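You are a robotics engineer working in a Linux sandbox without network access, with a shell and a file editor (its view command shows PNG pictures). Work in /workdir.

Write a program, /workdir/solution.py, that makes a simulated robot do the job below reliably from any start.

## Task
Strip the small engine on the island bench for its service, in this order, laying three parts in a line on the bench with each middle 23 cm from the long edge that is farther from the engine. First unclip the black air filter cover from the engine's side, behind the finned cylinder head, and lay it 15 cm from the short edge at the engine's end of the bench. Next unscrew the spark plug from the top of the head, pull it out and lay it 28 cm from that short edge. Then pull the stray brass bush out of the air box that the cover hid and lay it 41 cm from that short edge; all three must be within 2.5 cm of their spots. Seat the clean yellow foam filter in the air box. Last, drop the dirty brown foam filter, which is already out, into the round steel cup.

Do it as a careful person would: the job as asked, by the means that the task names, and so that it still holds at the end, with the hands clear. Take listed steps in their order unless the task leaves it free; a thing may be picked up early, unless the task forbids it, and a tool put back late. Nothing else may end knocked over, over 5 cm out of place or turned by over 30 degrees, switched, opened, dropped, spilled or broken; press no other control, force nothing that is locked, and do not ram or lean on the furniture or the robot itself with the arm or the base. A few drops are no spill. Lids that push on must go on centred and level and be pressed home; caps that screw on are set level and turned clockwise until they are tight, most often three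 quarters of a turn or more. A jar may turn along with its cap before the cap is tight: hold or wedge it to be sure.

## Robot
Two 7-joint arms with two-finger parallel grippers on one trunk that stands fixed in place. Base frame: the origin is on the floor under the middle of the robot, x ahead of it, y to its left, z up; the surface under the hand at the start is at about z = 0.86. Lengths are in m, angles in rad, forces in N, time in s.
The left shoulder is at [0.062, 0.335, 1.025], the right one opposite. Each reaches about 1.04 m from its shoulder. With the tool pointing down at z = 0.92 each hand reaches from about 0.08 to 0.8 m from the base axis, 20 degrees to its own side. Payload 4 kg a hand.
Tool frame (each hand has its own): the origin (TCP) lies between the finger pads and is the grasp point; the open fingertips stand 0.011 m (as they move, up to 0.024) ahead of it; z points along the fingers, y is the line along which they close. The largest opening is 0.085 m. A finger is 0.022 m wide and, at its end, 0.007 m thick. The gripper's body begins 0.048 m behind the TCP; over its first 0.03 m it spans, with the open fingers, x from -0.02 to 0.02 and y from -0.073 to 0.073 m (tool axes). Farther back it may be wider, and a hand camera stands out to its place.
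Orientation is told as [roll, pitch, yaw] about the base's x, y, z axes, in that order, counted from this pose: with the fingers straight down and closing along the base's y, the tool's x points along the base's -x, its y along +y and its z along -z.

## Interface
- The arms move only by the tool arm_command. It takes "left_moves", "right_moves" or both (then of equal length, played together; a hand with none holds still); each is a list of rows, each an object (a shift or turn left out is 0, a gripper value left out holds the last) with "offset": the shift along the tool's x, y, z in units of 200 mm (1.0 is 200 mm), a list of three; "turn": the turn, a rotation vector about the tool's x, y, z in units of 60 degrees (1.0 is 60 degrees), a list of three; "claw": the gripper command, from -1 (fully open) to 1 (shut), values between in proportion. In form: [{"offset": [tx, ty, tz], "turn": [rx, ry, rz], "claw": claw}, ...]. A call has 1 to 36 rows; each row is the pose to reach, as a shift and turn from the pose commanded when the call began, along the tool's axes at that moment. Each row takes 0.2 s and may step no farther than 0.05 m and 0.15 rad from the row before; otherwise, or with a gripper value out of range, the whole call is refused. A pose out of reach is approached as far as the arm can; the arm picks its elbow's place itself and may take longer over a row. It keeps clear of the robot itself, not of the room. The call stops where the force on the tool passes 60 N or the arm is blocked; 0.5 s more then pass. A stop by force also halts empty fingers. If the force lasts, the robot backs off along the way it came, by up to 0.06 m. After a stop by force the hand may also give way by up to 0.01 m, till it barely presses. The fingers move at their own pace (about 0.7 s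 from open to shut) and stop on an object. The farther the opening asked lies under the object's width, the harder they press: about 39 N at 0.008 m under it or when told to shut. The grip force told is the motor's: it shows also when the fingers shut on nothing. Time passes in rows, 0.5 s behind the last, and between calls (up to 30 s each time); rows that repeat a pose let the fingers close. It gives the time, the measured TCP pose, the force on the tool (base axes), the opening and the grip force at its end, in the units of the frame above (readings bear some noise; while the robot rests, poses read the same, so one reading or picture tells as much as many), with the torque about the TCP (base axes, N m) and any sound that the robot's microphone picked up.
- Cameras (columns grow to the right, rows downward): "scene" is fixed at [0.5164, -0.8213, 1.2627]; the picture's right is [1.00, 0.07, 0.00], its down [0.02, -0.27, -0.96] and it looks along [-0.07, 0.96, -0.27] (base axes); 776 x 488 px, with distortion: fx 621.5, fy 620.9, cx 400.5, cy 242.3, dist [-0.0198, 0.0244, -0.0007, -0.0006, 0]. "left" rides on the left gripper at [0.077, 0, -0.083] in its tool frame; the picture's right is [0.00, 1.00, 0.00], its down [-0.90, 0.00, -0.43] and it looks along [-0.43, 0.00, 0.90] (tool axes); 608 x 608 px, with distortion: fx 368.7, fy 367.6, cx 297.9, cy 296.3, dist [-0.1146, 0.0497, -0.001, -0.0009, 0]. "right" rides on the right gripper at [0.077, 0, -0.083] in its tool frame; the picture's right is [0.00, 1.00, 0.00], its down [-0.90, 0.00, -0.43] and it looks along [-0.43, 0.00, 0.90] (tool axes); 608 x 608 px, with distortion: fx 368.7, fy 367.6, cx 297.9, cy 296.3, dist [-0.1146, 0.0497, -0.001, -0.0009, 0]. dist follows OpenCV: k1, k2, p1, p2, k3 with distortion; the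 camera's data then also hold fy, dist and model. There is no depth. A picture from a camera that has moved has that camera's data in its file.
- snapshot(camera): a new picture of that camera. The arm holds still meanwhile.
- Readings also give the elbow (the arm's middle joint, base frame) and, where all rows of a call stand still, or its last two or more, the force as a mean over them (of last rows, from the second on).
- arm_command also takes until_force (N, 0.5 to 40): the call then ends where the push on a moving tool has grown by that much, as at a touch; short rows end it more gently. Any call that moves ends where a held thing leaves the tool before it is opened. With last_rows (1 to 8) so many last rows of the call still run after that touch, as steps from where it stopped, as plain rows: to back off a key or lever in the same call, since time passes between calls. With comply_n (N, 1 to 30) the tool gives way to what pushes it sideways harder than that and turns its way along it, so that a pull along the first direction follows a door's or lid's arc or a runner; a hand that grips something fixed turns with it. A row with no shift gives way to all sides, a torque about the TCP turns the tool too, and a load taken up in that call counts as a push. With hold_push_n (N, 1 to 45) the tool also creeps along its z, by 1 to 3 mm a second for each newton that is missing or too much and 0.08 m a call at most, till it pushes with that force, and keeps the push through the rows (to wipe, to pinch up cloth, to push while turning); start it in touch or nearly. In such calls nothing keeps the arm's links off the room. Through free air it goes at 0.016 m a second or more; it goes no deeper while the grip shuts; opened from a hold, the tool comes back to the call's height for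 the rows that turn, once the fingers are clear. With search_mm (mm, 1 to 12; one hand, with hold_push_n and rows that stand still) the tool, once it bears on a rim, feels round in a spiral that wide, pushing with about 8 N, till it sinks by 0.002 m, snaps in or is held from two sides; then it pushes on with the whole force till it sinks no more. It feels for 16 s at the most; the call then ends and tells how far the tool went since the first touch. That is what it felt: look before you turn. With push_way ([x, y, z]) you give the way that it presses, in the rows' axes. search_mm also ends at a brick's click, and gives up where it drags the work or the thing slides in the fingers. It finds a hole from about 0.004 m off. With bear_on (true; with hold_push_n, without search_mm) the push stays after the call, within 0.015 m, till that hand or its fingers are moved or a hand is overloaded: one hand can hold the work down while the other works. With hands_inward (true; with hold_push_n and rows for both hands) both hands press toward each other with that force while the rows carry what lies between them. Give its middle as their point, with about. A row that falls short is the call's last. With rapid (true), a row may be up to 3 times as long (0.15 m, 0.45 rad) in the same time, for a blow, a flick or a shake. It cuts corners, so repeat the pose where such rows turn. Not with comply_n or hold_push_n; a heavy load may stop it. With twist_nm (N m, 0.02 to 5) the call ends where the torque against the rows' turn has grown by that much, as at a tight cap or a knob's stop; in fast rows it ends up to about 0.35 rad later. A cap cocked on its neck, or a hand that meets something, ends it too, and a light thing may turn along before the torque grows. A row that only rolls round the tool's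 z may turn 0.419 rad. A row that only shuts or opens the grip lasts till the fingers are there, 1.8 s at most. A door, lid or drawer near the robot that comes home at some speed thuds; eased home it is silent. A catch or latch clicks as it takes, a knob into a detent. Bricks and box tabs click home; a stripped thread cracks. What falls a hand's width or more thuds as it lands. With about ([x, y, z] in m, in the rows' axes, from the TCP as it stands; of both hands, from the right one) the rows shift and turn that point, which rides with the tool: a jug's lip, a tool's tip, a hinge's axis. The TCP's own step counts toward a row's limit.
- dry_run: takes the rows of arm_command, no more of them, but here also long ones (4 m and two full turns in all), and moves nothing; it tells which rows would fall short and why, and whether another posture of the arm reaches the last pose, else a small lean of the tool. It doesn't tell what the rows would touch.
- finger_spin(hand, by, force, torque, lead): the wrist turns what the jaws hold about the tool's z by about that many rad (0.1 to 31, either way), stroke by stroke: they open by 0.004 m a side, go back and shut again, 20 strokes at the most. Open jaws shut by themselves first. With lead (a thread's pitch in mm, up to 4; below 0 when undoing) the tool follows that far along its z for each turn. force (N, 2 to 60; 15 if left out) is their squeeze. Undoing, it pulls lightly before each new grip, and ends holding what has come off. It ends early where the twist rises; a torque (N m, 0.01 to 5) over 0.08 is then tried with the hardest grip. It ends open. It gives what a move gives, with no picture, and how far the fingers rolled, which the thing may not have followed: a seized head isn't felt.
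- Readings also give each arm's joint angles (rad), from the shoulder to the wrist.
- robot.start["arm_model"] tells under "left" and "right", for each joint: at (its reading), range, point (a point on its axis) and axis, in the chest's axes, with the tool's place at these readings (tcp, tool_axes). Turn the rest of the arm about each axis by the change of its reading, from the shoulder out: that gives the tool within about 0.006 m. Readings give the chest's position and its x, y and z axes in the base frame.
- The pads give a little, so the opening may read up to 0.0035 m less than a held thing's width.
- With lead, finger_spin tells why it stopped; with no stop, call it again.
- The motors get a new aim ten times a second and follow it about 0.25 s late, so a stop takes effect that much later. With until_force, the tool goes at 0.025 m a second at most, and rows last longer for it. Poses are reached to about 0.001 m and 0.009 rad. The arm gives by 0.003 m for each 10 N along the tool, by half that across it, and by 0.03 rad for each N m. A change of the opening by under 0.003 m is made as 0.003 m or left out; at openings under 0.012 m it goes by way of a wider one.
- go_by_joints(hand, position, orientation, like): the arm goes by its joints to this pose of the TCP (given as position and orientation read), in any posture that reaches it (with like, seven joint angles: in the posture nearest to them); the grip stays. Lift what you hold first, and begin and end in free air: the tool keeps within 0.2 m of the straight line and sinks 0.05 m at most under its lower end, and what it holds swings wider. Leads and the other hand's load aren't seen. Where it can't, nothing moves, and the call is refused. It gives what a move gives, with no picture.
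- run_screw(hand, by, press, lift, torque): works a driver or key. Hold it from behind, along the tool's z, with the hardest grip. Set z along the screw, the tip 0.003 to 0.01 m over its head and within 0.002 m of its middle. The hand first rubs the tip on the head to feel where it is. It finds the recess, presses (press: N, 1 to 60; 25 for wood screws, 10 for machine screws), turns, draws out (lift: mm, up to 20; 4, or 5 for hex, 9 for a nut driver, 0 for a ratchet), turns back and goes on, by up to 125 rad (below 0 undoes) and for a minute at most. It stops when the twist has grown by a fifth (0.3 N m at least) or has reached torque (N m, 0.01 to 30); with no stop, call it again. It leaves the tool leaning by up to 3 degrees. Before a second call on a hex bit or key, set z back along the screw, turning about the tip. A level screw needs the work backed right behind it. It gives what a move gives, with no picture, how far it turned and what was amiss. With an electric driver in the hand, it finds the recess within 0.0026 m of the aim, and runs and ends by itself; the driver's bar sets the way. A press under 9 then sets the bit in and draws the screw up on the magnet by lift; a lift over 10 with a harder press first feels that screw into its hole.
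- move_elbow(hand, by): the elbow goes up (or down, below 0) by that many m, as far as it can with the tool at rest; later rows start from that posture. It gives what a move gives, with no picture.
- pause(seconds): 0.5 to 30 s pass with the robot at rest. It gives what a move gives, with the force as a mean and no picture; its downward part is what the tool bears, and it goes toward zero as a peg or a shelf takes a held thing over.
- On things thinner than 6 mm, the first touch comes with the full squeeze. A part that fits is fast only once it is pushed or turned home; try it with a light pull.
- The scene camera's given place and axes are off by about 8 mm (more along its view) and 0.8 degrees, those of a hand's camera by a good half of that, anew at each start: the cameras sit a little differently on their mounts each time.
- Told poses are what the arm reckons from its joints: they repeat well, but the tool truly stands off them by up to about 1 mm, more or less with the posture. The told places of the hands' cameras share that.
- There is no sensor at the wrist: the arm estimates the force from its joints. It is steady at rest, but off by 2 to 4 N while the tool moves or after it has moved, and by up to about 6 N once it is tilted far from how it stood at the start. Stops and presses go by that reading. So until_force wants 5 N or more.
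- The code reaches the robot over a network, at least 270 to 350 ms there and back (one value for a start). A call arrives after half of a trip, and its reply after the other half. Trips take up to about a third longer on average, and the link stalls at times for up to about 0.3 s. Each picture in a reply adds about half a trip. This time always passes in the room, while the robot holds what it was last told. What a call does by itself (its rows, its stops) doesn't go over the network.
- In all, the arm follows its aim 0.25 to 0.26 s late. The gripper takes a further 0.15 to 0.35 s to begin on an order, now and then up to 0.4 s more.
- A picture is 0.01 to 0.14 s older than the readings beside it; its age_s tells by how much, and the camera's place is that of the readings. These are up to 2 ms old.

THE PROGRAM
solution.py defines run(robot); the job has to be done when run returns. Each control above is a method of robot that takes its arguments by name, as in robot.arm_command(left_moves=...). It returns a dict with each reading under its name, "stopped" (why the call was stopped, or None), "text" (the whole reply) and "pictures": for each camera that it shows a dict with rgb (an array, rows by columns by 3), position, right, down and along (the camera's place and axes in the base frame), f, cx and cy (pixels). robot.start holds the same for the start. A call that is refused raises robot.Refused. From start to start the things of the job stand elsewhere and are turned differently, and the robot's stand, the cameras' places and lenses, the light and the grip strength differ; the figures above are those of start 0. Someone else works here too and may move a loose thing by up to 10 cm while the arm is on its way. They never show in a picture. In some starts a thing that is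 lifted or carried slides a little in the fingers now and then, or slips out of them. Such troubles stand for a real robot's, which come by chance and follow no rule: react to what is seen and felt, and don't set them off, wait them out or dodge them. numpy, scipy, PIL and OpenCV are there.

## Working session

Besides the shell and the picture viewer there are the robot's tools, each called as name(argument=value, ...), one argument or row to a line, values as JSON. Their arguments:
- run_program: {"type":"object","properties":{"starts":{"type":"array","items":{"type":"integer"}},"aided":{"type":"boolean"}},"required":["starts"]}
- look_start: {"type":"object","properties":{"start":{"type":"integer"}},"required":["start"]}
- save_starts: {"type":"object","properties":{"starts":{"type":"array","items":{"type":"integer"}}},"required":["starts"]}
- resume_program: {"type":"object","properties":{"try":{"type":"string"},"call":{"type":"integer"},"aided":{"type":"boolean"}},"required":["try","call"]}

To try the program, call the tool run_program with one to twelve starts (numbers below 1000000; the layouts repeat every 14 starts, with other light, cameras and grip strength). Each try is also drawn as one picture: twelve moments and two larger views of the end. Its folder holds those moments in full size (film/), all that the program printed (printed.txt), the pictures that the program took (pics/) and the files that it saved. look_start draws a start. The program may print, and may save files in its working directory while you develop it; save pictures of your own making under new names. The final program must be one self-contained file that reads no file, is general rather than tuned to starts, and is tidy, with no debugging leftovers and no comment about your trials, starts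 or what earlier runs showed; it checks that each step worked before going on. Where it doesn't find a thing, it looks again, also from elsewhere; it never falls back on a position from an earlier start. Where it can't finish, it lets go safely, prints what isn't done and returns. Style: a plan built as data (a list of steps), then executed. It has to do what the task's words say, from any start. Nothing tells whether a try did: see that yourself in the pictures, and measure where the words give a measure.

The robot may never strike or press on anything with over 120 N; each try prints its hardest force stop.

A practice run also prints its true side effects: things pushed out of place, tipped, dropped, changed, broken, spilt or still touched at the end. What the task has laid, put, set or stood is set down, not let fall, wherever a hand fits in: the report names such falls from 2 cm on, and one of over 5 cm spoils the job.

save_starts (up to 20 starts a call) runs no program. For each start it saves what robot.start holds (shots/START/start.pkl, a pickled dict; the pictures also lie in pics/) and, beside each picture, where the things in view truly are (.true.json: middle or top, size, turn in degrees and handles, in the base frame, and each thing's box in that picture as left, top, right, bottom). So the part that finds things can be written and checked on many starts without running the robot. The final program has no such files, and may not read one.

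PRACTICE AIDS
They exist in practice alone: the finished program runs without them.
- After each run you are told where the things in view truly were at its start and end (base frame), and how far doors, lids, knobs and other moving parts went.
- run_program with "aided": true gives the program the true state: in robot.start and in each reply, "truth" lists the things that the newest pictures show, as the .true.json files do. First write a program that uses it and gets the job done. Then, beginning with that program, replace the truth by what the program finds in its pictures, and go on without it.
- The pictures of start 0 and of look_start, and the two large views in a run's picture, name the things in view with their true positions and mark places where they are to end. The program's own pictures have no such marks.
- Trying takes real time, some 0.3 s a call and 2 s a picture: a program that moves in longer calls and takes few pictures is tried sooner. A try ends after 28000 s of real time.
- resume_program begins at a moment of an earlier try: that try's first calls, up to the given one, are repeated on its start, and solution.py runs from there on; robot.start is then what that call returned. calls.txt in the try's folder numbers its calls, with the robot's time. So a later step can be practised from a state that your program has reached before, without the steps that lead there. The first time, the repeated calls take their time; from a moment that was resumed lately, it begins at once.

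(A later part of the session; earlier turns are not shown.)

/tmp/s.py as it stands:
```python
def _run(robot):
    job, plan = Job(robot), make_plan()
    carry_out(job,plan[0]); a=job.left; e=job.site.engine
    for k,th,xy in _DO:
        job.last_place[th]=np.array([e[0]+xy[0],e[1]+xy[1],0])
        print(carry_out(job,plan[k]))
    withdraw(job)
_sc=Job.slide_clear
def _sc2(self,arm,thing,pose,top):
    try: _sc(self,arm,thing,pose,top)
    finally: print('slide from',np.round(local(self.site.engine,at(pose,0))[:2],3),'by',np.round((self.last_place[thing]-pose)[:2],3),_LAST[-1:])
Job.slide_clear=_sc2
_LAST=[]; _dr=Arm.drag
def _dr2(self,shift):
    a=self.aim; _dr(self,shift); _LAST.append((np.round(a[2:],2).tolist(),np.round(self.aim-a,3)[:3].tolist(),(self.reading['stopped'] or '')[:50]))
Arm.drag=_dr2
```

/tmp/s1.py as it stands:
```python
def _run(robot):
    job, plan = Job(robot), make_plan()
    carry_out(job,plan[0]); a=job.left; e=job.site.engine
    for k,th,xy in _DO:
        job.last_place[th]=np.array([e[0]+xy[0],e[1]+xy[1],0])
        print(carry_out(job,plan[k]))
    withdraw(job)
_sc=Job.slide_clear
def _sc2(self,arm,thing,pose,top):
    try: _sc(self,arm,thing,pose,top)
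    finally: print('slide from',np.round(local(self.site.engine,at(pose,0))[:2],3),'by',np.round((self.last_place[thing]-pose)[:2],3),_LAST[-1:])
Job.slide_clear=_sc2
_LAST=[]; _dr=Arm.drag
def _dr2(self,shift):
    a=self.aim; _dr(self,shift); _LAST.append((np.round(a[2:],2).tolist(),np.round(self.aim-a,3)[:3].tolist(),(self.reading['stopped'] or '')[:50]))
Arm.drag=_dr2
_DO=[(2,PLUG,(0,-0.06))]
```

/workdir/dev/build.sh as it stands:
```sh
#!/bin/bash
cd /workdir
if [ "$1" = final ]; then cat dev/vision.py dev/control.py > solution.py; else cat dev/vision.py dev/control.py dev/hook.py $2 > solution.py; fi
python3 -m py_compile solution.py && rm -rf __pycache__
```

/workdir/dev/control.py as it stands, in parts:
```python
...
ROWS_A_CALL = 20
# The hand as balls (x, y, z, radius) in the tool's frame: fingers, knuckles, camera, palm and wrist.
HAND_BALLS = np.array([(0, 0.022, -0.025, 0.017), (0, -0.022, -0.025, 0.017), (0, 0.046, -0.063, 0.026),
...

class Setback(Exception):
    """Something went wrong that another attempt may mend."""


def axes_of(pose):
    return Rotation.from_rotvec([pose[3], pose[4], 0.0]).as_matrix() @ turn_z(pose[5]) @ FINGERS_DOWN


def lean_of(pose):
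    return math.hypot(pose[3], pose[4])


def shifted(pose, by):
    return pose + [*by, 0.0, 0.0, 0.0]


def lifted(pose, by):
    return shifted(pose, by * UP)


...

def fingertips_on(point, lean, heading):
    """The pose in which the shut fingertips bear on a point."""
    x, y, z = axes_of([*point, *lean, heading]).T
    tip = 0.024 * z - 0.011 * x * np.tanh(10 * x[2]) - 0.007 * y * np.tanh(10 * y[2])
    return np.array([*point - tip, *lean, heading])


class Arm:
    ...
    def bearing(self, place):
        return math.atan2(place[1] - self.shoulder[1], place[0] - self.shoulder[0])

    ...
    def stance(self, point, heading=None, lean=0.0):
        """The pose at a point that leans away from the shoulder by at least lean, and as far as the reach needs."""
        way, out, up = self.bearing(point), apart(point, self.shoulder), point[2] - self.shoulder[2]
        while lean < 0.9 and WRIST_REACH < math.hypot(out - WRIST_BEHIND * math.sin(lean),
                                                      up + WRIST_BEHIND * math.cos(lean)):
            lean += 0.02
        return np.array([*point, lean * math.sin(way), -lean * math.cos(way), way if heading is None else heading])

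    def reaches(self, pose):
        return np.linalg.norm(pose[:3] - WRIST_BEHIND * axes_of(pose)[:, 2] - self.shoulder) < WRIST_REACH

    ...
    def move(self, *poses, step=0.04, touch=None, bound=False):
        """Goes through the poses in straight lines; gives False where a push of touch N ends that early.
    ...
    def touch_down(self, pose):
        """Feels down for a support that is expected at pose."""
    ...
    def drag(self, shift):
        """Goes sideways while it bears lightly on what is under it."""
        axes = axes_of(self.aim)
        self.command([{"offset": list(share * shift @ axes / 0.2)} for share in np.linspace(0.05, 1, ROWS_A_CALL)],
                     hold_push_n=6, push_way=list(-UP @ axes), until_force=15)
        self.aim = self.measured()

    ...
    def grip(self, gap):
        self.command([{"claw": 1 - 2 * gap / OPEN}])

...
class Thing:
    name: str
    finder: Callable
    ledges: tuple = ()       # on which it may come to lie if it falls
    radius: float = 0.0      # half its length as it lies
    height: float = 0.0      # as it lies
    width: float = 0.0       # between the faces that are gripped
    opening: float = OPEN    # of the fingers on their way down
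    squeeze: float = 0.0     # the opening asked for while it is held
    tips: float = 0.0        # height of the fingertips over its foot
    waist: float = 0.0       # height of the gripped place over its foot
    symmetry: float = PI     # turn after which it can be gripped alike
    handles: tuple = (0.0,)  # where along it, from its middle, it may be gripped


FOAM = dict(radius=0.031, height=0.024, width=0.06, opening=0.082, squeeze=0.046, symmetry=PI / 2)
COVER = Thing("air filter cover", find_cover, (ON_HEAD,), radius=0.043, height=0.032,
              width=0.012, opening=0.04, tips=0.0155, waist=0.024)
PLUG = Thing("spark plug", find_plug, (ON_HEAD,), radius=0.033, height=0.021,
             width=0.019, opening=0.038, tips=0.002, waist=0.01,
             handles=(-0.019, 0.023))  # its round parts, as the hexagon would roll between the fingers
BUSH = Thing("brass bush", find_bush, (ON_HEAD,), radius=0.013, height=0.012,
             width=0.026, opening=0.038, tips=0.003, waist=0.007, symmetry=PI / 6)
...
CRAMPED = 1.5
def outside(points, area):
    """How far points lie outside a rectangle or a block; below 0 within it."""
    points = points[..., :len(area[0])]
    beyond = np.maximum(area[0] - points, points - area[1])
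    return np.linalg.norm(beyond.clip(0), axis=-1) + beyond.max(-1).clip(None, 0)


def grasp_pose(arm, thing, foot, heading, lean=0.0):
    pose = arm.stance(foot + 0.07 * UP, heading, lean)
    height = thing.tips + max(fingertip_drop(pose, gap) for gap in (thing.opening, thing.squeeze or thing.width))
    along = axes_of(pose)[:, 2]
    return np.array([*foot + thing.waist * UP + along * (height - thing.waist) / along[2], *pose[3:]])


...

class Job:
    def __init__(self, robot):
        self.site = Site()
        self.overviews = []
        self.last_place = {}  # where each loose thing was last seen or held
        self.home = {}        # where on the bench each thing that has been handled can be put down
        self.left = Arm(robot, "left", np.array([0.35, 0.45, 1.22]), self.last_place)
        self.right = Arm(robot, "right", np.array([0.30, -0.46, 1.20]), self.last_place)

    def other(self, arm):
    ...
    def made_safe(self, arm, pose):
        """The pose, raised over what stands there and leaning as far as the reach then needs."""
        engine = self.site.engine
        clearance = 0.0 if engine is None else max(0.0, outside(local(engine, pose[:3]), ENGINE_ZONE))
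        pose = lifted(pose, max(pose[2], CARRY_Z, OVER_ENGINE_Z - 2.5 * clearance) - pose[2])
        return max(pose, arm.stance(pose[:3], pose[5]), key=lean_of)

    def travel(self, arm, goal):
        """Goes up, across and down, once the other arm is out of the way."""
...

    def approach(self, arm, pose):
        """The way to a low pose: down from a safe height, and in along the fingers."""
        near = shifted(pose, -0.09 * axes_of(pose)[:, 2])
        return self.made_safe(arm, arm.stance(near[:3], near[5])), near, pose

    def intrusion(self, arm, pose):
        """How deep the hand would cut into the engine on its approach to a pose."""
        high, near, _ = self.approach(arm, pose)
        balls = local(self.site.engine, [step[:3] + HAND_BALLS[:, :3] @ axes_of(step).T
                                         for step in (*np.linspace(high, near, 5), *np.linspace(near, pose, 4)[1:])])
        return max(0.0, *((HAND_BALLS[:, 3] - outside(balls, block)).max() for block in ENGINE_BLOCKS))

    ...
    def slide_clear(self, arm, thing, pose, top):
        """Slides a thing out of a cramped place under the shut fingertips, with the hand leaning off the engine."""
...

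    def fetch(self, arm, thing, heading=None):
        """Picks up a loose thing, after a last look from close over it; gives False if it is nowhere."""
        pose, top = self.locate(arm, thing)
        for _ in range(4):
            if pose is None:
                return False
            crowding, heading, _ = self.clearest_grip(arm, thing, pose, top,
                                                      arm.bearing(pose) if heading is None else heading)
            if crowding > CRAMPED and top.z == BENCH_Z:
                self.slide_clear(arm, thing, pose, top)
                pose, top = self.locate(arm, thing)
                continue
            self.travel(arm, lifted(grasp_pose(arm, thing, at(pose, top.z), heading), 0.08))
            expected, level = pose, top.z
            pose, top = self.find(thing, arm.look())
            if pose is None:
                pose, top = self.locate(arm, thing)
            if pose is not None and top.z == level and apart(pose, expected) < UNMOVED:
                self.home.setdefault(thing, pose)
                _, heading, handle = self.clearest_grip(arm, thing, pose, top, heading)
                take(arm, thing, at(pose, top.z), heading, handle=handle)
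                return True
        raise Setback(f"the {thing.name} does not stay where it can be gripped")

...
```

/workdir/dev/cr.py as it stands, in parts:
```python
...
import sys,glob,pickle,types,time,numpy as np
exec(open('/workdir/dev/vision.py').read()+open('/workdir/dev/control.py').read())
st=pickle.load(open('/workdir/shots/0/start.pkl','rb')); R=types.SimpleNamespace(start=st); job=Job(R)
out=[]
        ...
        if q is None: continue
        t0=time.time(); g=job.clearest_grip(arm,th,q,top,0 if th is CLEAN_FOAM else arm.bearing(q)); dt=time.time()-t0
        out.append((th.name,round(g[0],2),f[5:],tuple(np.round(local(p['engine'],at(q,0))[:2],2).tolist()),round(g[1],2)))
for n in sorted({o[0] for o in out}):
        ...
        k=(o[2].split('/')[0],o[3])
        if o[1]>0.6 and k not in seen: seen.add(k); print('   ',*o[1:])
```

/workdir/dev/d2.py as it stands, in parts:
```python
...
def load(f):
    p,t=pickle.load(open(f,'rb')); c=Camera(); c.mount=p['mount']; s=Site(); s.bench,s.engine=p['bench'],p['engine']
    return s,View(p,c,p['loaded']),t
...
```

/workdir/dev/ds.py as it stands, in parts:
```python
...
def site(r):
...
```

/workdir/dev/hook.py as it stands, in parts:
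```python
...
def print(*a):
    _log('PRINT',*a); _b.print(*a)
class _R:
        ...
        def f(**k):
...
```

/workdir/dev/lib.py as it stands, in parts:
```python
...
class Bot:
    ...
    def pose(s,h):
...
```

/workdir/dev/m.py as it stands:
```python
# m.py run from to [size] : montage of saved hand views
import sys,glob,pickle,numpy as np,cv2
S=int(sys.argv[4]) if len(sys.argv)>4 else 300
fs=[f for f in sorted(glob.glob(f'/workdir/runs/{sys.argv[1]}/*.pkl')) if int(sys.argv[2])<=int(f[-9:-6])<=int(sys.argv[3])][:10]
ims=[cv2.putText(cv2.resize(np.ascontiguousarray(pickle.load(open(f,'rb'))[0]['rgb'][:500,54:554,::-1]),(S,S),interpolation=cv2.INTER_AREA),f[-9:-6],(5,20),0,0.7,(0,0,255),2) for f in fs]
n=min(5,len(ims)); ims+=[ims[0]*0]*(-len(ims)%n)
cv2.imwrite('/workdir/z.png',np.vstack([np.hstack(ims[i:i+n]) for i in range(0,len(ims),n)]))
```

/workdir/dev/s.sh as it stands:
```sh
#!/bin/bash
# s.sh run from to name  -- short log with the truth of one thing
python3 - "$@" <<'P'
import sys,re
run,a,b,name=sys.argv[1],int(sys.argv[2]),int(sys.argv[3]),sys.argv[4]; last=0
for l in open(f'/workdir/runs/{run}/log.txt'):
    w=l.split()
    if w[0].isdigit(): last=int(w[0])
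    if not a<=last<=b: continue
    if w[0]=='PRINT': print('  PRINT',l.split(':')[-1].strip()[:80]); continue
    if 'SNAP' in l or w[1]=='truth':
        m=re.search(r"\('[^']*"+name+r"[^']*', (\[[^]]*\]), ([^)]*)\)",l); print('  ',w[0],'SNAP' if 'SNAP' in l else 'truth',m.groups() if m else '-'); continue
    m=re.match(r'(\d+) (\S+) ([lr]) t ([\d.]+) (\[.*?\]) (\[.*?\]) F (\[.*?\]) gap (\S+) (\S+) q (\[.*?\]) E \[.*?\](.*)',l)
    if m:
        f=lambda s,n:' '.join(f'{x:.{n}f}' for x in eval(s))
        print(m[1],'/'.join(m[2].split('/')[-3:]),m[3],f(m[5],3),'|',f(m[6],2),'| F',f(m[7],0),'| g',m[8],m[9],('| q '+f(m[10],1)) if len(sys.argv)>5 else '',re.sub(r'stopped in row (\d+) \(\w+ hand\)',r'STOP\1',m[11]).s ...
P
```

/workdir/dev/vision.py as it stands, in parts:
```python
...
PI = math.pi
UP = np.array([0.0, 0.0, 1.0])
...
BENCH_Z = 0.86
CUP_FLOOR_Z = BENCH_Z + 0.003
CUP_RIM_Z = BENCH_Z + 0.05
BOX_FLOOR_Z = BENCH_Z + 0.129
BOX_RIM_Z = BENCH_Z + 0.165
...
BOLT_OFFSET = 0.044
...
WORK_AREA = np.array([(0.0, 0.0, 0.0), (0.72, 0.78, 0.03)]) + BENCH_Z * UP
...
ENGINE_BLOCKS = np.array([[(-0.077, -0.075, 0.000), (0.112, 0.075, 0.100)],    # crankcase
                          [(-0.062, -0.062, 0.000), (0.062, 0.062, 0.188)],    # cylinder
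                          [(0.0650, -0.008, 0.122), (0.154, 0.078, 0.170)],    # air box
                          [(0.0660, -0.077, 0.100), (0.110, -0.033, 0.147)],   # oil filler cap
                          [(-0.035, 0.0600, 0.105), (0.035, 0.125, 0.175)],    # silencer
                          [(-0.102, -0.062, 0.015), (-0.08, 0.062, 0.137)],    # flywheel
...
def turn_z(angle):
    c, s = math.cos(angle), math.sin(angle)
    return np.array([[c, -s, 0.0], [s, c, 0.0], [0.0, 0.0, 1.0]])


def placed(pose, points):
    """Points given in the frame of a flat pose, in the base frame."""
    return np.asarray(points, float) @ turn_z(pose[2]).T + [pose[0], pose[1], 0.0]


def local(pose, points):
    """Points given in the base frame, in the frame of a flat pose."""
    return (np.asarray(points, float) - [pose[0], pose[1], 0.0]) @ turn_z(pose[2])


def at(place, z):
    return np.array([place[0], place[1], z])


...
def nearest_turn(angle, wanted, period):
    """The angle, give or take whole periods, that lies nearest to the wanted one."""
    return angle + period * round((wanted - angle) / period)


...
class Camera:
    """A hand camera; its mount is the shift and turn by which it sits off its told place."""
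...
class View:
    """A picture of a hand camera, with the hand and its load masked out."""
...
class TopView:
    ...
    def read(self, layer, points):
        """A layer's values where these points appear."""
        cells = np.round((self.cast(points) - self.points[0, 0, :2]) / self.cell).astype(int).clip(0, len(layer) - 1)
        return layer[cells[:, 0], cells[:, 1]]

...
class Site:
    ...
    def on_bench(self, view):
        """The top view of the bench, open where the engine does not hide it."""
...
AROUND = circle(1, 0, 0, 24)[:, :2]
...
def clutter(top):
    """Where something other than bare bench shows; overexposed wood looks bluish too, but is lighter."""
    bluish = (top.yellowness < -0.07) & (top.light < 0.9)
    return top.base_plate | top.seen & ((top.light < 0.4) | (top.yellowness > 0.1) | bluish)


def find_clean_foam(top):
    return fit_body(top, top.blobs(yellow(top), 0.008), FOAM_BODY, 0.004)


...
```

View /workdir/z.png

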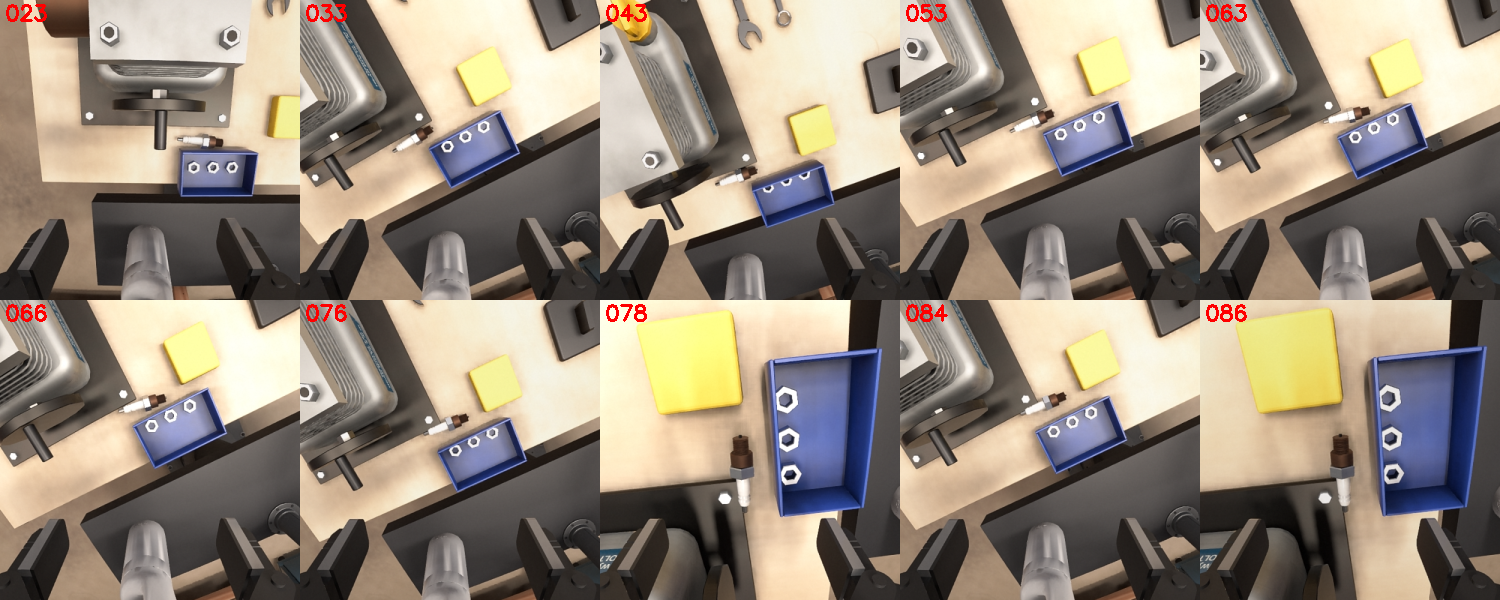

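```bash
cd /workdir; python3 - <<'E'
s=open('dev/vision.py').read()
def rep(a,b):
    global s
    assert s.count(a)==1,(s.count(a),a)
    s=s.replace(a,b)
rep('''def find_clean_foam(top):''','''def room_to_bin(top):
    """How far each cell lies from the blue nut bin."""
    blue = top.open & (top.yellowness < -0.2) & (top.light < 0.8)
    return top.cell * cv2.distanceTransform(np.uint8(~blue), cv2.DIST_L2, 5).clip(0, 1000)


def find_clean_foam(top):''')
rep('''CUP_RIM_Z = BENCH_Z + 0.05
''','''BIN_RIM_Z = BENCH_Z + 0.04
CUP_RIM_Z = BENCH_Z + 0.05
''')
open('dev/vision.py','w').write(s)

s=open('dev/control.py').read()
a=s.index("# The hand as balls"); b=s.index("\n\nclass Setback")
s=s[:a]+s[b:]
rep('''def fingertips_on(''','''def hand_balls(gap):
    """The hand as balls (x, y, z, radius) in the tool's frame: camera, palm, wrist, and each finger from its tip."""
    finger = [(-0.007, gap / 2 + 0.004, 0.016, 0.005), (0.007, gap / 2 + 0.004, 0.016, 0.005),
              (0, gap / 2 + 0.004, -0.012, 0.011), (0, gap / 3 + 0.022, -0.035, 0.016), (0, 0.048, -0.063, 0.024)]
    return np.array([(0.08, 0, -0.095, 0.035), (0, 0, -0.10, 0.046), (0, 0, -0.15, 0.05), (0, 0, -0.20, 0.05),
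                     *finger, *np.multiply(finger, [1, -1, 1, 1])])


def fingertips_on(''')
a=s.index("    def intrusion"); b=s.index("    def fetch")
s=s[:a]+s[b:]
a=s.index("    def approach"); b=s.index("    def fetch")
s=s[:a]+'''    def slide_clear(self, arm, place):
        """Slides a thing out of a cramped place under the shut fingertips."""
        start, shift = place.way_out()
        high, near = self.approach(arm, start)
        self.travel(arm, high)
        arm.grip(0.0)
        if arm.move(near, lifted(start, 0.018), step=0.02, touch=8):
            arm.touch_down(start)
            arm.drag(shift)
        high, near = self.approach(arm, lifted(arm.aim, 0.015))
        arm.move(lifted(arm.aim, 0.015), near, high)
        self.last_place[place.thing] = place.pose + shift

    def approach(self, arm, pose):
        """The two poses on the way to a low one: at a safe height, and straight behind it."""
        near = shifted(pose, -0.09 * axes_of(pose)[:, 2])
        return self.made_safe(arm, arm.stance(near[:3], near[5])), near

'''+s[b:]
rep('''            crowding, heading, _ = self.clearest_grip(arm, thing, pose, top,
                                                      arm.bearing(pose) if heading is None else heading)
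            if crowding > CRAMPED and top.z == BENCH_Z:
                self.slide_clear(arm, thing, pose, top)
''','''            place = Surroundings(self, arm, thing, pose, top)
            crowding, heading, _ = place.clearest_grip(heading)
            if crowding > CRAMPED and top.z == BENCH_Z:
                self.slide_clear(arm, place)
''')
rep("_, heading, handle = self.clearest_grip(arm, thing, pose, top, heading)","_, heading, handle = Surroundings(self, arm, thing, pose, top).clearest_grip(heading)")
rep('''class Job:
''','''class Surroundings:
    """What a top view shows round a loose thing, and the room that this leaves an arm's hand."""

    def __init__(self, job, arm, thing, pose, top):
        self.job, self.arm, self.thing, self.pose, self.top = job, arm, thing, pose, top
        self.clutter, self.room = clutter(top), room_to_bin(top)
        self.ahead = arm.bearing(pose)

    def intrusion(self, pose, gap):
        """How deep the hand would cut into the engine or the bin on its approach to a pose."""
        high, near = self.job.approach(self.arm, pose)
        steps, hand = (*np.linspace(high, near, 5), *np.linspace(near, pose, 4)[1:]), hand_balls(gap)
        balls = np.vstack([step[:3] + hand[:, :3] @ axes_of(step).T for step in steps])
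        room = [outside(local(self.job.site.engine, balls), block) for block in ENGINE_BLOCKS]
        room.append(np.hypot(self.top.read(self.room, balls * (1 - UP) + BENCH_Z * UP), (balls[:, 2] - BIN_RIM_Z).clip(0)))
        return max(0.0, np.max(np.tile(hand[:, 3], len(steps)) - room))

    def crowding(self, foot, heading):
        """How much is in the way of a grip: other things, the engine or, on its head, the bolts."""
        thing = self.thing
        sweep = np.linspace(thing.width / 2 + 0.006, thing.opening / 2 + 0.014, 4)
        fingers = placed(at(foot, heading), list(product((-0.012, 0, 0.012), (*sweep, *-sweep), [foot[2]])))
        if foot[2] > BENCH_Z:
            from_bolts = np.linalg.norm(np.abs(local(self.job.site.engine, fingers)[:, :2]) - BOLT_OFFSET, axis=1)
            return 100 * (0.016 - from_bolts).clip(0).sum()
        covered = 0.0 if thing is COVER else self.top.read(self.clutter, fingers).mean()  # its plate keeps them free
        return 6 * covered + 1000 * self.intrusion(grasp_pose(self.arm, thing, foot, heading), thing.opening)

    def clearest_grip(self, wanted=None, shift=0.0):
        """The crowding, heading and handle of the best grip near the wanted heading, were the thing shifted."""
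        wanted, foot = self.ahead if wanted is None else wanted, at(self.pose, self.top.z) + shift
        turns = np.arange(0, 2 * PI - 0.01, self.thing.symmetry)
        headings = [nearest_turn(self.pose[2] + turn, self.ahead, 2 * PI) for turn in turns]
        handles = [turn_z(self.pose[2]) @ [along, 0.0, 0.0] for along in self.thing.handles]
        return min(((self.crowding(foot + handle, heading), heading, handle)
                    for heading, handle in product(headings, handles) if abs(heading - self.ahead) < 2.6),
                   key=lambda grip: grip[0] + 0.4 * abs(grip[1] - wanted))

    def hindrance(self, way, length):
        """How ill it would serve to slide the thing that way: infinite into the bin or to the bench's edge."""
        ahead = self.thing.radius + np.linspace(0.008, length + 0.008, 10)
        track = placed(at(self.pose, way), list(product(ahead, [0.0], [BENCH_Z])))
        edge = outside(local(self.job.site.bench, track), WORK_AREA[:, :2]).max()
        if edge > -0.02 or self.top.read(self.room, track).min() < 0.002:
            return math.inf
        barred = self.top.read(~self.top.open | self.clutter & ~self.top.base_plate, track).mean()
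        return min(6, self.clearest_grip(shift=turn_z(way) @ [length, 0.0, 0.0])[0]) + 8 * barred + 10 * length

    def way_out(self):
        """The hand's pose on the thing's top, and the shift that slides it to a roomy place."""
        ways = self.pose[2] + np.arange(0, 2 * PI - 0.01, self.thing.slide_turn)
        slides = sorted((self.hindrance(*slide), *slide) for slide in product(ways, (0.04, 0.08, 0.12, 0.16)))
        leans = [(0.0, 0.0), *0.25 * AROUND[::3], *0.45 * AROUND[::3], *0.65 * AROUND[::3]]
        starts = [fingertips_on(placed(self.pose, crown) + BENCH_Z * UP, lean, self.ahead + spin)
                  for lean, spin, crown in product(leans, sorted(np.arange(-2.4, 2.5, 0.3), key=abs), self.thing.crowns)]
        starts = [start for start in starts if self.arm.reaches(start) and self.intrusion(start, 0.0) < 0.001]
        for (hindrance, way, length), start in product(slides[:6], starts):
            shift = turn_z(way) @ [length, 0.0, 0.0]
            if hindrance < math.inf and all(self.intrusion(shifted(start, share * shift), 0.0) < 0.001
                                            for share in (0.25, 0.5, 0.75, 1.0)):
                return start, shift
        raise Setback(f"the {self.thing.name} lies out of the fingers' reach")


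class Job:
''')
rep('''    radius: float = 0.0      # half its length as it lies
    height: float = 0.0      # as it lies
''','''    radius: float = 0.0      # half its length as it lies
    crowns: tuple = ()       # points on its top, by which it can be slid
    slide_turn: float = PI / 6  # between the ways in which it can be slid
''')
rep("FOAM = dict(radius=0.031, height=0.024,","FOAM = dict(radius=0.031, crowns=((0, 0, 0.02),),")
rep("radius=0.043, height=0.032,","radius=0.043, crowns=((0, 0, 0.032),),")
rep("radius=0.033, height=0.021,","radius=0.033, crowns=((0, 0, 0.021), (0.02, 0, 0.02)), slide_turn=PI,")
rep("radius=0.013, height=0.012,","radius=0.013, crowns=((0, 0, 0.012),),")
open('dev/control.py','w').write(s)
E
sed -i 's/g=job.clearest_grip(arm,th,q,top,0 if th is CLEAN_FOAM else arm.bearing(q))/S=Surroundings(job,arm,th,q,top); g=S.clearest_grip(0 if th is CLEAN_FOAM else None)/' dev/cr.py
python3 - <<'E'
s=open('/workdir/dev/cr.py').read()
s=s.replace("        out.append((th.name,","""        wo=''
        k=(f.split('/')[1],th.name,tuple(np.round(q[:2]/2,2)))
        if g[0]>CRAMPED and k not in SEEN:
            SEEN.add(k); t0=time.time()
            try: st,sh=S.way_out(); wo=f'lean {np.round(st[3:],2)} by {np.round(sh[:2],2)} {time.time()-t0:.1f}s'
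            except Setback as e: wo=str(e)+f' {time.time()-t0:.1f}s'
        out.append((th.name,""").replace("round(g[1],2)))","round(g[1],2),wo))").replace("out=[]","out=[]; SEEN=set()").replace("if o[1]>0.6 and k not in seen","if o[5] or 0.6<o[1]<=CRAMPED and k not in seen")
open('/workdir/dev/cr.py','w').write(s)
E
python3 dev/cr.py 'runs/01[0-9]*/*.pkl' 'runs/02[0-9]*/*.pkl' 'runs/031*/*.pkl'
```

```text
air filter cover 122 [0. 0. 0.]
brass bush 109 [32.35 65.21 65.96]
    37.57 028_start100/437_l.pkl (0.13, -0.03) -0.6 the brass bush lies out of the fingers' reach 0.3s
    35.58 028_start100/439_l.pkl (0.13, -0.03) -0.52 the brass bush lies out of the fingers' reach 0.3s
    65.21 028_start102/295_l.pkl (0.13, 0.01) 1.57 the brass bush lies out of the fingers' reach 0.3s
    65.96 028_start102/303_l.pkl (0.13, 0.01) 0.19 the brass bush lies out of the fingers' reach 0.3s
    29.27 028_start103/285_l.pkl (0.13, -0.07) -0.06 lean [ 0.45  0.   -1.35] by [-0.04 -0.07] 0.3s
    28.68 028_start103/295_l.pkl (0.13, -0.07) -0.18 lean [ 0.65  0.   -0.14] by [-0.01 -0.08] 0.3s
    35.16 028_start106/151_l.pkl (0.13, -0.04) -0.73 lean [ 0.32  0.32 -0.5 ] by [ 0.06 -0.05] 0.3s
    31.36 028_start106/153_l.pkl (0.13, -0.03) -0.52 lean [ 0.32  0.32 -0.5 ] by [ 0.07 -0.04] 0.3s
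    33.4 028_start106/155_l.pkl (0.13, -0.04) -0.39 lean [ 0.32  0.32 -0.51] by [ 0.05 -0.06] 0.3s
    31.52 028_start109/151_l.pkl (0.13, -0.06) -0.85 lean [ 0.32  0.32 -0.13] by [ 0.05 -0.06] 0.3s
clean filter 33 [0.  0.  1.5]
    1.5 010_start119/182_l.pkl (0.18, -0.19) -0.72 
dirty filter 42 [0.   0.   0.25]
spark plug 210 [ 0.    41.545 42.43 ]
    42.15 028_start100/252_l.pkl (0.07, -0.09) 0.16 lean [ 0.45  0.   -1.1 ] by [-0.04 -0.01] 0.3s
    42.35 028_start100/254_l.pkl (0.07, -0.09) 0.16 lean [ 0.46  0.46 -1.1 ] by [0.16 0.03] 0.3s
    1.5 028_start101/238_l.pkl (0.09, -0.14) -0.48 
    21.65 028_start104/124_l.pkl (-0.13, -0.04) -1.68 lean [-0.   -0.25 -2.25] by [-0.   -0.04] 0.3s
    16.25 031_start221/023_l.pkl (-0.14, -0.08) -1.58 lean [ 0.    0.   -0.34] by [-0.   -0.16] 0.3s
    12.25 031_start221/033_l.pkl (-0.13, -0.08) -1.48 lean [ 0.    0.   -0.03] by [ 0.01 -0.08] 0.3s
    15.25 031_start221/053_l.pkl (-0.13, -0.09) -1.58 lean [ 0.    0.   -0.07] by [-0.   -0.16] 0.3s
    9.5 031_start221/063_l.pkl (-0.13, -0.13) -1.78 lean [-0.18 -0.18 -0.18] by [-0.03 -0.12] 0.4s
    2.5 031_start221/100_l.pkl (-0.12, -0.13) -1.68 lean [ 0.    0.   -0.47] by [-0.02 -0.16] 0.3s
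```

```bash
cd /workdir; python3 - <<'E'
s=open('dev/control.py').read()
def rep(a,b):
    global s
    assert s.count(a)==1,(s.count(a),a)
    s=s.replace(a,b)
rep('''    def intrusion(self, pose, gap):
        """How deep the hand would cut into the engine or the bin on its approach to a pose."""''','''    def clearance(self, pose, gap=0.0):
        """How far the hand keeps off the engine and the bin on its approach to a pose; below 0 if it cuts in."""''')
rep('''        room.append(np.hypot(self.top.read(self.room, balls * (1 - UP) + BENCH_Z * UP), (balls[:, 2] - BIN_RIM_Z).clip(0)))
        return max(0.0, np.max(np.tile(hand[:, 3], len(steps)) - room))
''','''        beside_bin = self.top.read(self.room, balls * (1 - UP) + BENCH_Z * UP)
        room.append(np.hypot(beside_bin, (balls[:, 2] - BIN_RIM_Z).clip(0)))
        return np.min(room - np.tile(hand[:, 3], len(steps)))
''')
rep("return 6 * covered + 1000 * self.intrusion(grasp_pose(self.arm, thing, foot, heading), thing.opening)",
    "return 6 * covered - 1000 * min(0.0, self.clearance(grasp_pose(self.arm, thing, foot, heading), thing.opening))")
rep("return min(6, self.clearest_grip(shift=turn_z(way) @ [length, 0.0, 0.0])[0]) + 8 * barred + 10 * length",
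    "return math.log1p(self.clearest_grip(shift=turn_z(way) @ [length, 0.0, 0.0])[0]) + 3 * barred + 3 * length")
a=s.index("        ways = self.pose[2] + np.arange"); b=s.index('''        raise Setback(f"the {self.thing.name} lies out''')
s=s[:a]+'''        slides = product(np.add(self.pose[2], self.thing.slides), (0.04, 0.08, 0.12, 0.16))
        slides = sorted((self.hindrance(way, length), way, length) for way, length in slides)
        shifts = [turn_z(way) @ [length, 0.0, 0.0] for hindrance, way, length in slides[:6] if hindrance < math.inf]
        leans = [(0.0, 0.0), *0.25 * AROUND[::3], *0.45 * AROUND[::3], *0.65 * AROUND[::3]]
        starts = [fingertips_on(placed(self.pose, crown) + BENCH_Z * UP, lean, self.ahead + spin)
                  for lean, spin, crown in product(leans, np.arange(-2.4, 2.5, 0.3), self.thing.crowns)]
        starts = [start for start in starts if self.arm.reaches(start) and self.clearance(start) > 0]
        starts.sort(key=lambda start: lean_of(start) + 0.05 * abs(start[5] - self.ahead)
                    - 60 * min(0.005, self.clearance(start)))
        for shift, start in product(shifts, starts):
            if all(self.clearance(shifted(start, share * shift)) > 0 for share in (0.25, 0.5, 0.75, 1.0)):
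                return start, shift
'''+s[b:]
rep('''    slide_turn: float = PI / 6  # between the ways in which it can be slid
''','''    slides: tuple = tuple(np.arange(12) * PI / 6)  # the ways in which it slides and does not roll
''')
rep(" slide_turn=PI,","\n             slides=(-0.15, 0.0, 0.15, PI - 0.15, PI, PI + 0.15),")
open('dev/control.py','w').write(s)
E
python3 dev/cr.py 'runs/028*/*.pkl' 'runs/031*/*.pkl' | tail -18; dev/build.sh dev /tmp/s1.py
```

```text
    65.21 028_start102/295_l.pkl (0.13, 0.01) 1.57 the brass bush lies out of the fingers' reach 0.3s
    65.96 028_start102/303_l.pkl (0.13, 0.01) 0.19 the brass bush lies out of the fingers' reach 0.3s
    29.27 028_start103/285_l.pkl (0.13, -0.07) -0.06 lean [ 0.65  0.   -1.05] by [-0.04 -0.07] 0.3s
    28.68 028_start103/295_l.pkl (0.13, -0.07) -0.18 lean [ 0.65  0.   -0.74] by [-0.01 -0.08] 0.3s
    35.16 028_start106/151_l.pkl (0.13, -0.04) -0.73 lean [ 0.46  0.46 -0.5 ] by [ 0.06 -0.05] 0.3s
    31.36 028_start106/153_l.pkl (0.13, -0.03) -0.52 lean [ 0.46  0.46 -0.5 ] by [ 0.07 -0.04] 0.3s
    33.4 028_start106/155_l.pkl (0.13, -0.04) -0.39 lean [ 0.32  0.32 -0.51] by [ 0.05 -0.06] 0.3s
    31.52 028_start109/151_l.pkl (0.13, -0.06) -0.85 lean [ 0.32  0.32 -0.43] by [ 0.05 -0.06] 0.3s
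spark plug 140 [ 0.    41.895 42.43 ]
    42.15 028_start100/252_l.pkl (0.07, -0.09) 0.16 lean [ 0.65  0.   -0.2 ] by [0.12 0.  ] 0.3s
    42.35 028_start100/254_l.pkl (0.07, -0.09) 0.16 lean [ 0.65  0.   -0.2 ] by [0.12 0.  ] 0.3s
    1.5 028_start101/238_l.pkl (0.09, -0.14) -0.48 
    21.65 028_start104/124_l.pkl (-0.13, -0.04) -1.68 lean [ 0.18 -0.18 -2.25] by [ 0.   -0.12] 0.3s
    16.25 031_start221/023_l.pkl (-0.14, -0.08) -1.58 lean [-0.   -0.45 -2.74] by [-0.02  0.16] 0.4s
    12.25 031_start221/033_l.pkl (-0.13, -0.08) -1.48 lean [-0.   -0.25 -0.03] by [ 0.01 -0.04] 0.4s
    15.25 031_start221/053_l.pkl (-0.13, -0.09) -1.58 lean [-0.   -0.25 -0.07] by [-0.03 -0.16] 0.4s
    9.5 031_start221/063_l.pkl (-0.13, -0.13) -1.78 lean [-0.   -0.25 -0.48] by [-0.03 -0.12] 0.5s
    2.5 031_start221/100_l.pkl (-0.12, -0.13) -1.68 lean [ 0.    0.   -0.47] by [-0.03 -0.12] 0.5s
```

resume_program(
  try="026_start221",
  call=78,
  aided=true,
)

```text
start 221: the program crashed; ended at 216 s after 23 calls; force stops 0; side effects: old plug was dropped, not set down; sooty spark plug was let fall 20 cm into its place; picture: runs/032_start221/film.png
truly, at the start (base frame, m): air filter cover middle [0.58, 0.355, 1.036], turned 0.0 degrees; island bench top top [1.05, 0.12, 0.86], turned 0.0 degrees; sooty spark plug middle [0.47, 0.32, 1.067], turned 0.0 degrees; new foam air filter middle [0.37, 0.1, 0.872]; engine air box top [0.58, 0.355, 0.989], turned 0.0 degrees; dirty foam air filter middle [0.77, -0.15, 0.872]; steel parts cup middle [0.337, -0.17, 0.885], turned -11.0 degrees; back left head bolt middle [0.426, 0.364, 1.051], turned to 240.0 degrees (shut 0.0, open 240.0); back right head bolt middle [0.514, 0.364, 1.051], turned to 240.0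 degrees (shut 0.0, open 240.0); front left head bolt middle [0.426, 0.276, 1.051], turned to 150.0 degrees (shut 0.0, open 240.0); engine flywheel middle [0.378, 0.32, 0.937], turned to 0.0 degrees (shut 0.0, open 360.0)
truly, at the end (base frame, m): air filter cover middle [0.401, -0.05, 0.876], turned 0.0 degrees; sooty spark plug middle [0.327, 0.243, 0.87], turned 176.0 degrees; new foam air filter middle [0.37, 0.1, 0.872]; engine air box top [0.58, 0.355, 0.989], turned 0.0 degrees; dirty foam air filter middle [0.77, -0.15, 0.872]; steel parts cup middle [0.337, -0.17, 0.885], turned -11.0 degrees; back left head bolt middle [0.426, 0.364, 1.051], turned to 240.0 degrees (shut 0.0, open 240.0); front left head bolt middle [0.426, 0.276, 1.051], turned to 150.0 degrees (shut 0.0, open 240.0); engine flywheel middle [0.378, 0.32, 0.937], turned to 0.0 degrees (shut 0.0, open 360.0); back right head bolt middle [0.514, 0.364, 1.051], turned to 240.0 degrees (shut 0.0, open 240.0); front right head bolt middle [0.514, 0.276, 1.051], turned to 150.0 degrees (shut 0.0, open 240.0); hex nut middle [0.283, 0.255, 0.868], turned -180.0 degrees; nut bin middle [0.278, 0.22, 0.88], turned -179.0 degrees; hex nut middle [0.284, 0.222, 0.868], turned -160.0 degrees; oil filler cap middle [0.558, 0.265, 0.991], turned 0.0 degrees; hex nut middle [0.284, 0.189, 0.868], turned -139.0 degrees
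truly, parts that move: back left head bolt turns from 0 (shut) to 240 (open) degrees: 240 at the start, 240 to 240 on the way, 240 at the end; back right head bolt turns from 0 (shut) to 240 (open) degrees: 240 at the start, 240 to 240 on the way, 240 at the end; front left head bolt turns from 0 (shut) to 240 (open) degrees: 150 at the start, 150 to 150 on the way, 150 at the end; engine flywheel turns from 0 (shut) to 360 (open) degrees: 0 at the start, 0 to 0 on the way, 0 at the end; front right head bolt turns from 0 (shut) to 240 (open) degrees: 150 at the start, 150 to 150 on the way, 150 at the end
Traceback (most recent call last):
  File "solution.py", line 1260, in run
    _run(_R(robot)); j=_J[0]; _log('SITE',j.site.bench,j.site.engine,j.left.camera.mount,j.right.camera.mount)
    ~~~~^^^^^^^^^^^
  File "solution.py", line 1266, in _run
    print(carry_out(job,plan[k]))
          ~~~~~~~~~^^^^^^^^^^^^^
  File "solution.py", line 1205, in carry_out
    return any(tried(step.what, attempt, job, step) for _ in range(ATTEMPTS))
  File "solution.py", line 1205, in <genexpr>
    return any(tried(step.what, attempt, job, step) for _ in range(ATTEMPTS))
               ~~~~~^^^^^^^^^^^^^^^^^^^^^^^^^^^^^^^
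  File "solution.py", line 1181, in tried
    return action(*arguments)
  File "solution.py", line 1198, in attempt
    step.do(job)
    ~~~~~~~^^^^^
  File "solution.py", line 1066, in strip
    if job.left.load is None and not (part in job.last_place and job.fetch(job.left, part)):
                                                                 ~~~~~~~~~^^^^^^^^^^^^^^^^
  File "solution.py", line 881, in fetch
    self.slide_clear(arm, place)
    ~~~~~~~~~~~~~~~~^^^^^^^^^^^^
TypeError: _sc2() missing 2 required positional arguments: 'pose' and 'top'
```

```bash
cd /workdir; python3 - <<'E'
s=open('/tmp/s.py').read()
s=s.replace("def _sc2(self,arm,thing,pose,top):\n    try: _sc(self,arm,thing,pose,top)","def _sc2(self,arm,place):\n    thing,pose=place.thing,place.pose; _LAST.clear()\n    try: _sc(self,arm,place)")
open('/tmp/s.py','w').write(s)
E
cat > dev/h.py <<'E'
import sys,glob,pickle,types,time,numpy as np
exec(open('/workdir/dev/vision.py').read()+open('/workdir/dev/control.py').read())
st=pickle.load(open('/workdir/shots/0/start.pkl','rb')); R=types.SimpleNamespace(start=st); job=Job(R)
p,t=pickle.load(open(sys.argv[1],'rb')); th=globals()[sys.argv[2]]
c=Camera(); c.mount=p['mount']; job.site.bench,job.site.engine=p['bench'],p['engine']; top=job.site.on_bench(View(p,c)); q=th.finder(top)
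S=Surroundings(job,job.left,th,q,top); print(local(p['engine'],at(q,0)),q[2],'room',top.read(S.room,at(q,BENCH_Z)[None]))
for w in th.slides: print(round(w,2),[round(S.hindrance(q[2]+w,l),1) for l in (0.04,0.08,0.12,0.16)])
for h in np.arange(-2.4,2.5,0.6): print(round(h+S.ahead,2),[[round(1000*S.clearance(fingertips_on(placed(q,cr)+BENCH_Z*UP,ln,S.ahead+h))) for cr in th.crowns] for ln in [(0,0),(0.25,0),(0,-0.25),(0.18,-0.18)]])
E
python3 dev/h.py runs/031_start221/023_l.pkl PLUG
```

```text
[-0.14390846 -0.07811335  0.        ] 4.7 room [0.01079535]
-0.15 [np.float64(3.4), inf, inf, inf]
0.0 [np.float64(2.8), np.float64(2.8), np.float64(1.7), np.float64(1.6)]
0.15 [np.float64(2.8), np.float64(2.5), np.float64(2.5), np.float64(2.8)]
2.99 [np.float64(5.6), np.float64(5.1), np.float64(4.6), np.float64(3.4)]
3.14 [np.float64(5.6), np.float64(4.8), np.float64(4.6), np.float64(2.3)]
3.29 [np.float64(5.6), np.float64(4.6), np.float64(4.0), np.float64(1.1)]
-2.74 [[-2, 3], [6, 2], [7, 11], [8, 4]]
-2.14 [[-2, 4], [2, 2], [8, 8], [6, 10]]
-1.54 [[-9, 3], [0, 1], [-6, 7], [-3, 5]]
-0.94 [[-21, -15], [-20, -5], [-9, -5], [-7, 0]]
-0.34 [[-3, 2], [-2, -5], [-2, 10], [6, 9]]
0.26 [[-30, -19], [-17, 2], [-14, -9], [-14, 1]]
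0.86 [[-32, -33], [-18, -19], [-17, -18], [-12, -13]]
1.46 [[-23, -21], [-3, 1], [-15, -14], [-7, 0]]
2.06 [[-25, -10], [-20, -2], [-12, -2], [-11, -1]]
```

```bash
cd /workdir; cp /tmp/s.py /tmp/s1.py; echo '_DO=[(2,PLUG,(0,-0.06))]' >> /tmp/s1.py; dev/build.sh dev /tmp/s1.py; grep -n "DROP\|FAILED" runs/028_start10[046]/log.txt | cut -c1-120; grep -B3 "PRINT DROP spark" runs/028_start104/log.txt | cut -c1-60
```

```text
runs/028_start100/log.txt:31:PRINT DROP filter cover 7/22 to [([0.032, -0.144, 0.883], 1)]
runs/028_start100/log.txt:213:PRINT FAILED unclip the air fil
runs/028_start100/log.txt:256:PRINT DROP spark 4/20 to [([0.071, -0.094, 0.878], 90)]
runs/028_start100/log.txt:434:PRINT FAILED unscrew the spark 
runs/028_start100/log.txt:450:PRINT DROP bush 3/21 to [([0.128, -0.031, 0.874], 0)]
runs/028_start100/log.txt:629:PRINT FAILED pull out the brass
runs/028_start104/log.txt:32:PRINT DROP filter cover 0/22 to [([0.111, 0.032, 1.036], 0)]
runs/028_start104/log.txt:123:PRINT DROP spark 3/20 to [([-0.136, -0.043, 0.87], 90)]
runs/028_start104/log.txt:153:PRINT FAILED unscrew the spark 
runs/028_start104/log.txt:168:PRINT DROP bush 6/21 to [([0.147, -0.137, 0.866], 0)]
runs/028_start106/log.txt:32:PRINT DROP filter cover 1/22 to [([0.108, 0.034, 1.036], 0)]
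runs/028_start106/log.txt:122:PRINT DROP spark 4/20 to [([-0.004, -0.19, 0.87], 90)]
runs/028_start106/log.txt:157:PRINT DROP bush 3/21 to [([0.127, -0.036, 0.874], 0)]
runs/028_start106/log.txt:326:PRINT FAILED pull out the brass
113 truth [('air filte', [0.352, -0.099, 0.876], 0), ('sooty
113 strip/set_down/_drop_travel l t 225.2 [0.4394, 0.1342, 1
114 strip/set_down/_drop_travel/grip l t 226.9 [0.4393, 0.13
PRINT DROP spark 3/20 to [([-0.136, -0.043, 0.87], 90)]
```

resume_program(
  try="026_start221",
  call=78,
  aided=true,
)

```text
start 221: the program ran to its end; ended at 285 s after 49 calls; force stops 0; side effects: nut bin was pushed out of place; picture: runs/033_start221/film.png
truly, at the start (base frame, m): air filter cover middle [0.58, 0.355, 1.036], turned 0.0 degrees; island bench top top [1.05, 0.12, 0.86], turned 0.0 degrees; sooty spark plug middle [0.47, 0.32, 1.067], turned 0.0 degrees; new foam air filter middle [0.37, 0.1, 0.872]; engine air box top [0.58, 0.355, 0.989], turned 0.0 degrees; dirty foam air filter middle [0.77, -0.15, 0.872]; steel parts cup middle [0.337, -0.17, 0.885], turned -11.0 degrees; back left head bolt middle [0.426, 0.364, 1.051], turned to 240.0 degrees (shut 0.0, open 240.0); back right head bolt middle [0.514, 0.364, 1.051], turned to 240.0 degrees (shut 0.0, open 240.0); front left head bolt middle [0.426, 0.276, 1.051], turned to 150.0 degrees (shut 0.0, open 240.0); engine flywheel middle [0.378, 0.32, 0.937], turned to 0.0 degrees (shut 0.0, open 360.0)
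truly, at the end (base frame, m): air filter cover middle [0.401, -0.05, 0.876], turned 0.0 degrees; sooty spark plug middle [0.53, -0.051, 0.87], turned -178.0 degrees; new foam air filter middle [0.37, 0.1, 0.872]; engine air box top [0.58, 0.355, 0.989], turned 0.0 degrees; dirty foam air filter middle [0.77, -0.15, 0.872]; steel parts cup middle [0.337, -0.17, 0.885], turned -11.0 degrees; back left head bolt middle [0.426, 0.364, 1.051], turned to 240.0 degrees (shut 0.0, open 240.0); back right head bolt middle [0.514, 0.364, 1.051], turned to 240.0 degrees (shut 0.0, open 240.0); front left head bolt middle [0.426, 0.276, 1.051], turned to 150.0 degrees (shut 0.0, open 240.0); front right head bolt middle [0.514, 0.276, 1.051], turned to 150.0 degrees (shut 0.0, open 240.0); engine flywheel middle [0.378, 0.32, 0.937], turned to 0.0 degrees (shut 0.0, open 360.0); oil filler cap middle [0.558, 0.265, 0.991], turned 0.0 degrees
truly, parts that move: back left head bolt turns from 0 (shut) to 240 (open) degrees: 240 at the start, 240 to 240 on the way, 240 at the end; back right head bolt turns from 0 (shut) to 240 (open) degrees: 240 at the start, 240 to 240 on the way, 240 at the end; front left head bolt turns from 0 (shut) to 240 (open) degrees: 150 at the start, 150 to 150 on the way, 150 at the end; engine flywheel turns from 0 (shut) to 360 (open) degrees: 0 at the start, 0 to 0 on the way, 0 at the end; front right head bolt turns from 0 (shut) to 240 (open) degrees: 150 at the start, 150 to 150 on the way, 150 at the end
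slide from [-0.143 -0.079] by [-0.018 -0.159] [([0.9, -0.18, -0.17, -0.33], [-0.018, -0.159, -0.014], '')]
True
```

```bash
cd /workdir; python3 dev/m.py 033_start221 22 200 375; dev/s.sh 033_start221 23 32 spark | cut -c1-150; python3 dev/h.py runs/033_start221/023_l.pkl PLUG | head -7 | sed 's/np.float64//g'
```

```text
   23 SNAP -
24 slide_clear/travel/move l 0.314 0.231 1.131 | -0.00 0.00 2.81 | F 0 -0 -0 | g 0.0852 0.0  
25 _sc2/slide_clear/grip l 0.313 0.232 1.131 | 0.00 0.00 2.81 | F -1 0 -0 | g 0.0 28.0  
26 _sc2/slide_clear/move l 0.327 0.216 0.924 | 0.11 0.22 2.82 | F 0 -1 0 | g 0.0 28.2  
27 slide_clear/touch_down/move l 0.329 0.216 0.924 | 0.11 0.22 2.82 | F 0 -0 1 | g 0.0 28.0  
28 slide_clear/touch_down/move l 0.329 0.216 0.900 | 0.12 0.22 2.82 | F -0 -1 1 | g 0.0 27.9  STOP7: the force on the tool changed by as much as was a
29 slide_clear/_dr2/drag l 0.311 0.057 0.887 | 0.12 0.22 2.82 | F 1 3 8 | g 0.0 28.0  
30 _sc2/slide_clear/move l 0.295 0.074 0.987 | -0.00 0.01 2.81 | F 2 -0 -0 | g 0.0 28.3  
  PRINT PRINT slide from [-0.143 -0.079] by [-0.018 -0.159] [([0.9, -0.18, -0.17, -0.33]
31 look_at/travel/move l 0.254 0.136 1.078 | 0.00 0.15 2.36 | F 2 -1 0 | g 0.0 27.8  
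32 look_at/look/grip l 0.254 0.136 1.078 | 0.00 0.15 2.36 | F 1 -0 0 | g 0.0852 0.0  
[-0.14256889 -0.07916627  0.        ] 4.6000000000000005 room [0.01079535]
-0.15 [inf, inf, inf, inf]
0.0 [(2.8), (2.9), (1.4), (1.0)]
0.15 [(2.8), (2.9), (1.7), (1.9)]
2.99 [(5.1), (5.0), (5.3), (4.6)]
3.14 [(5.4), (5.1), (4.6), (3.3)]
3.29 [(5.4), (5.0), (4.7), (2.1)]
```

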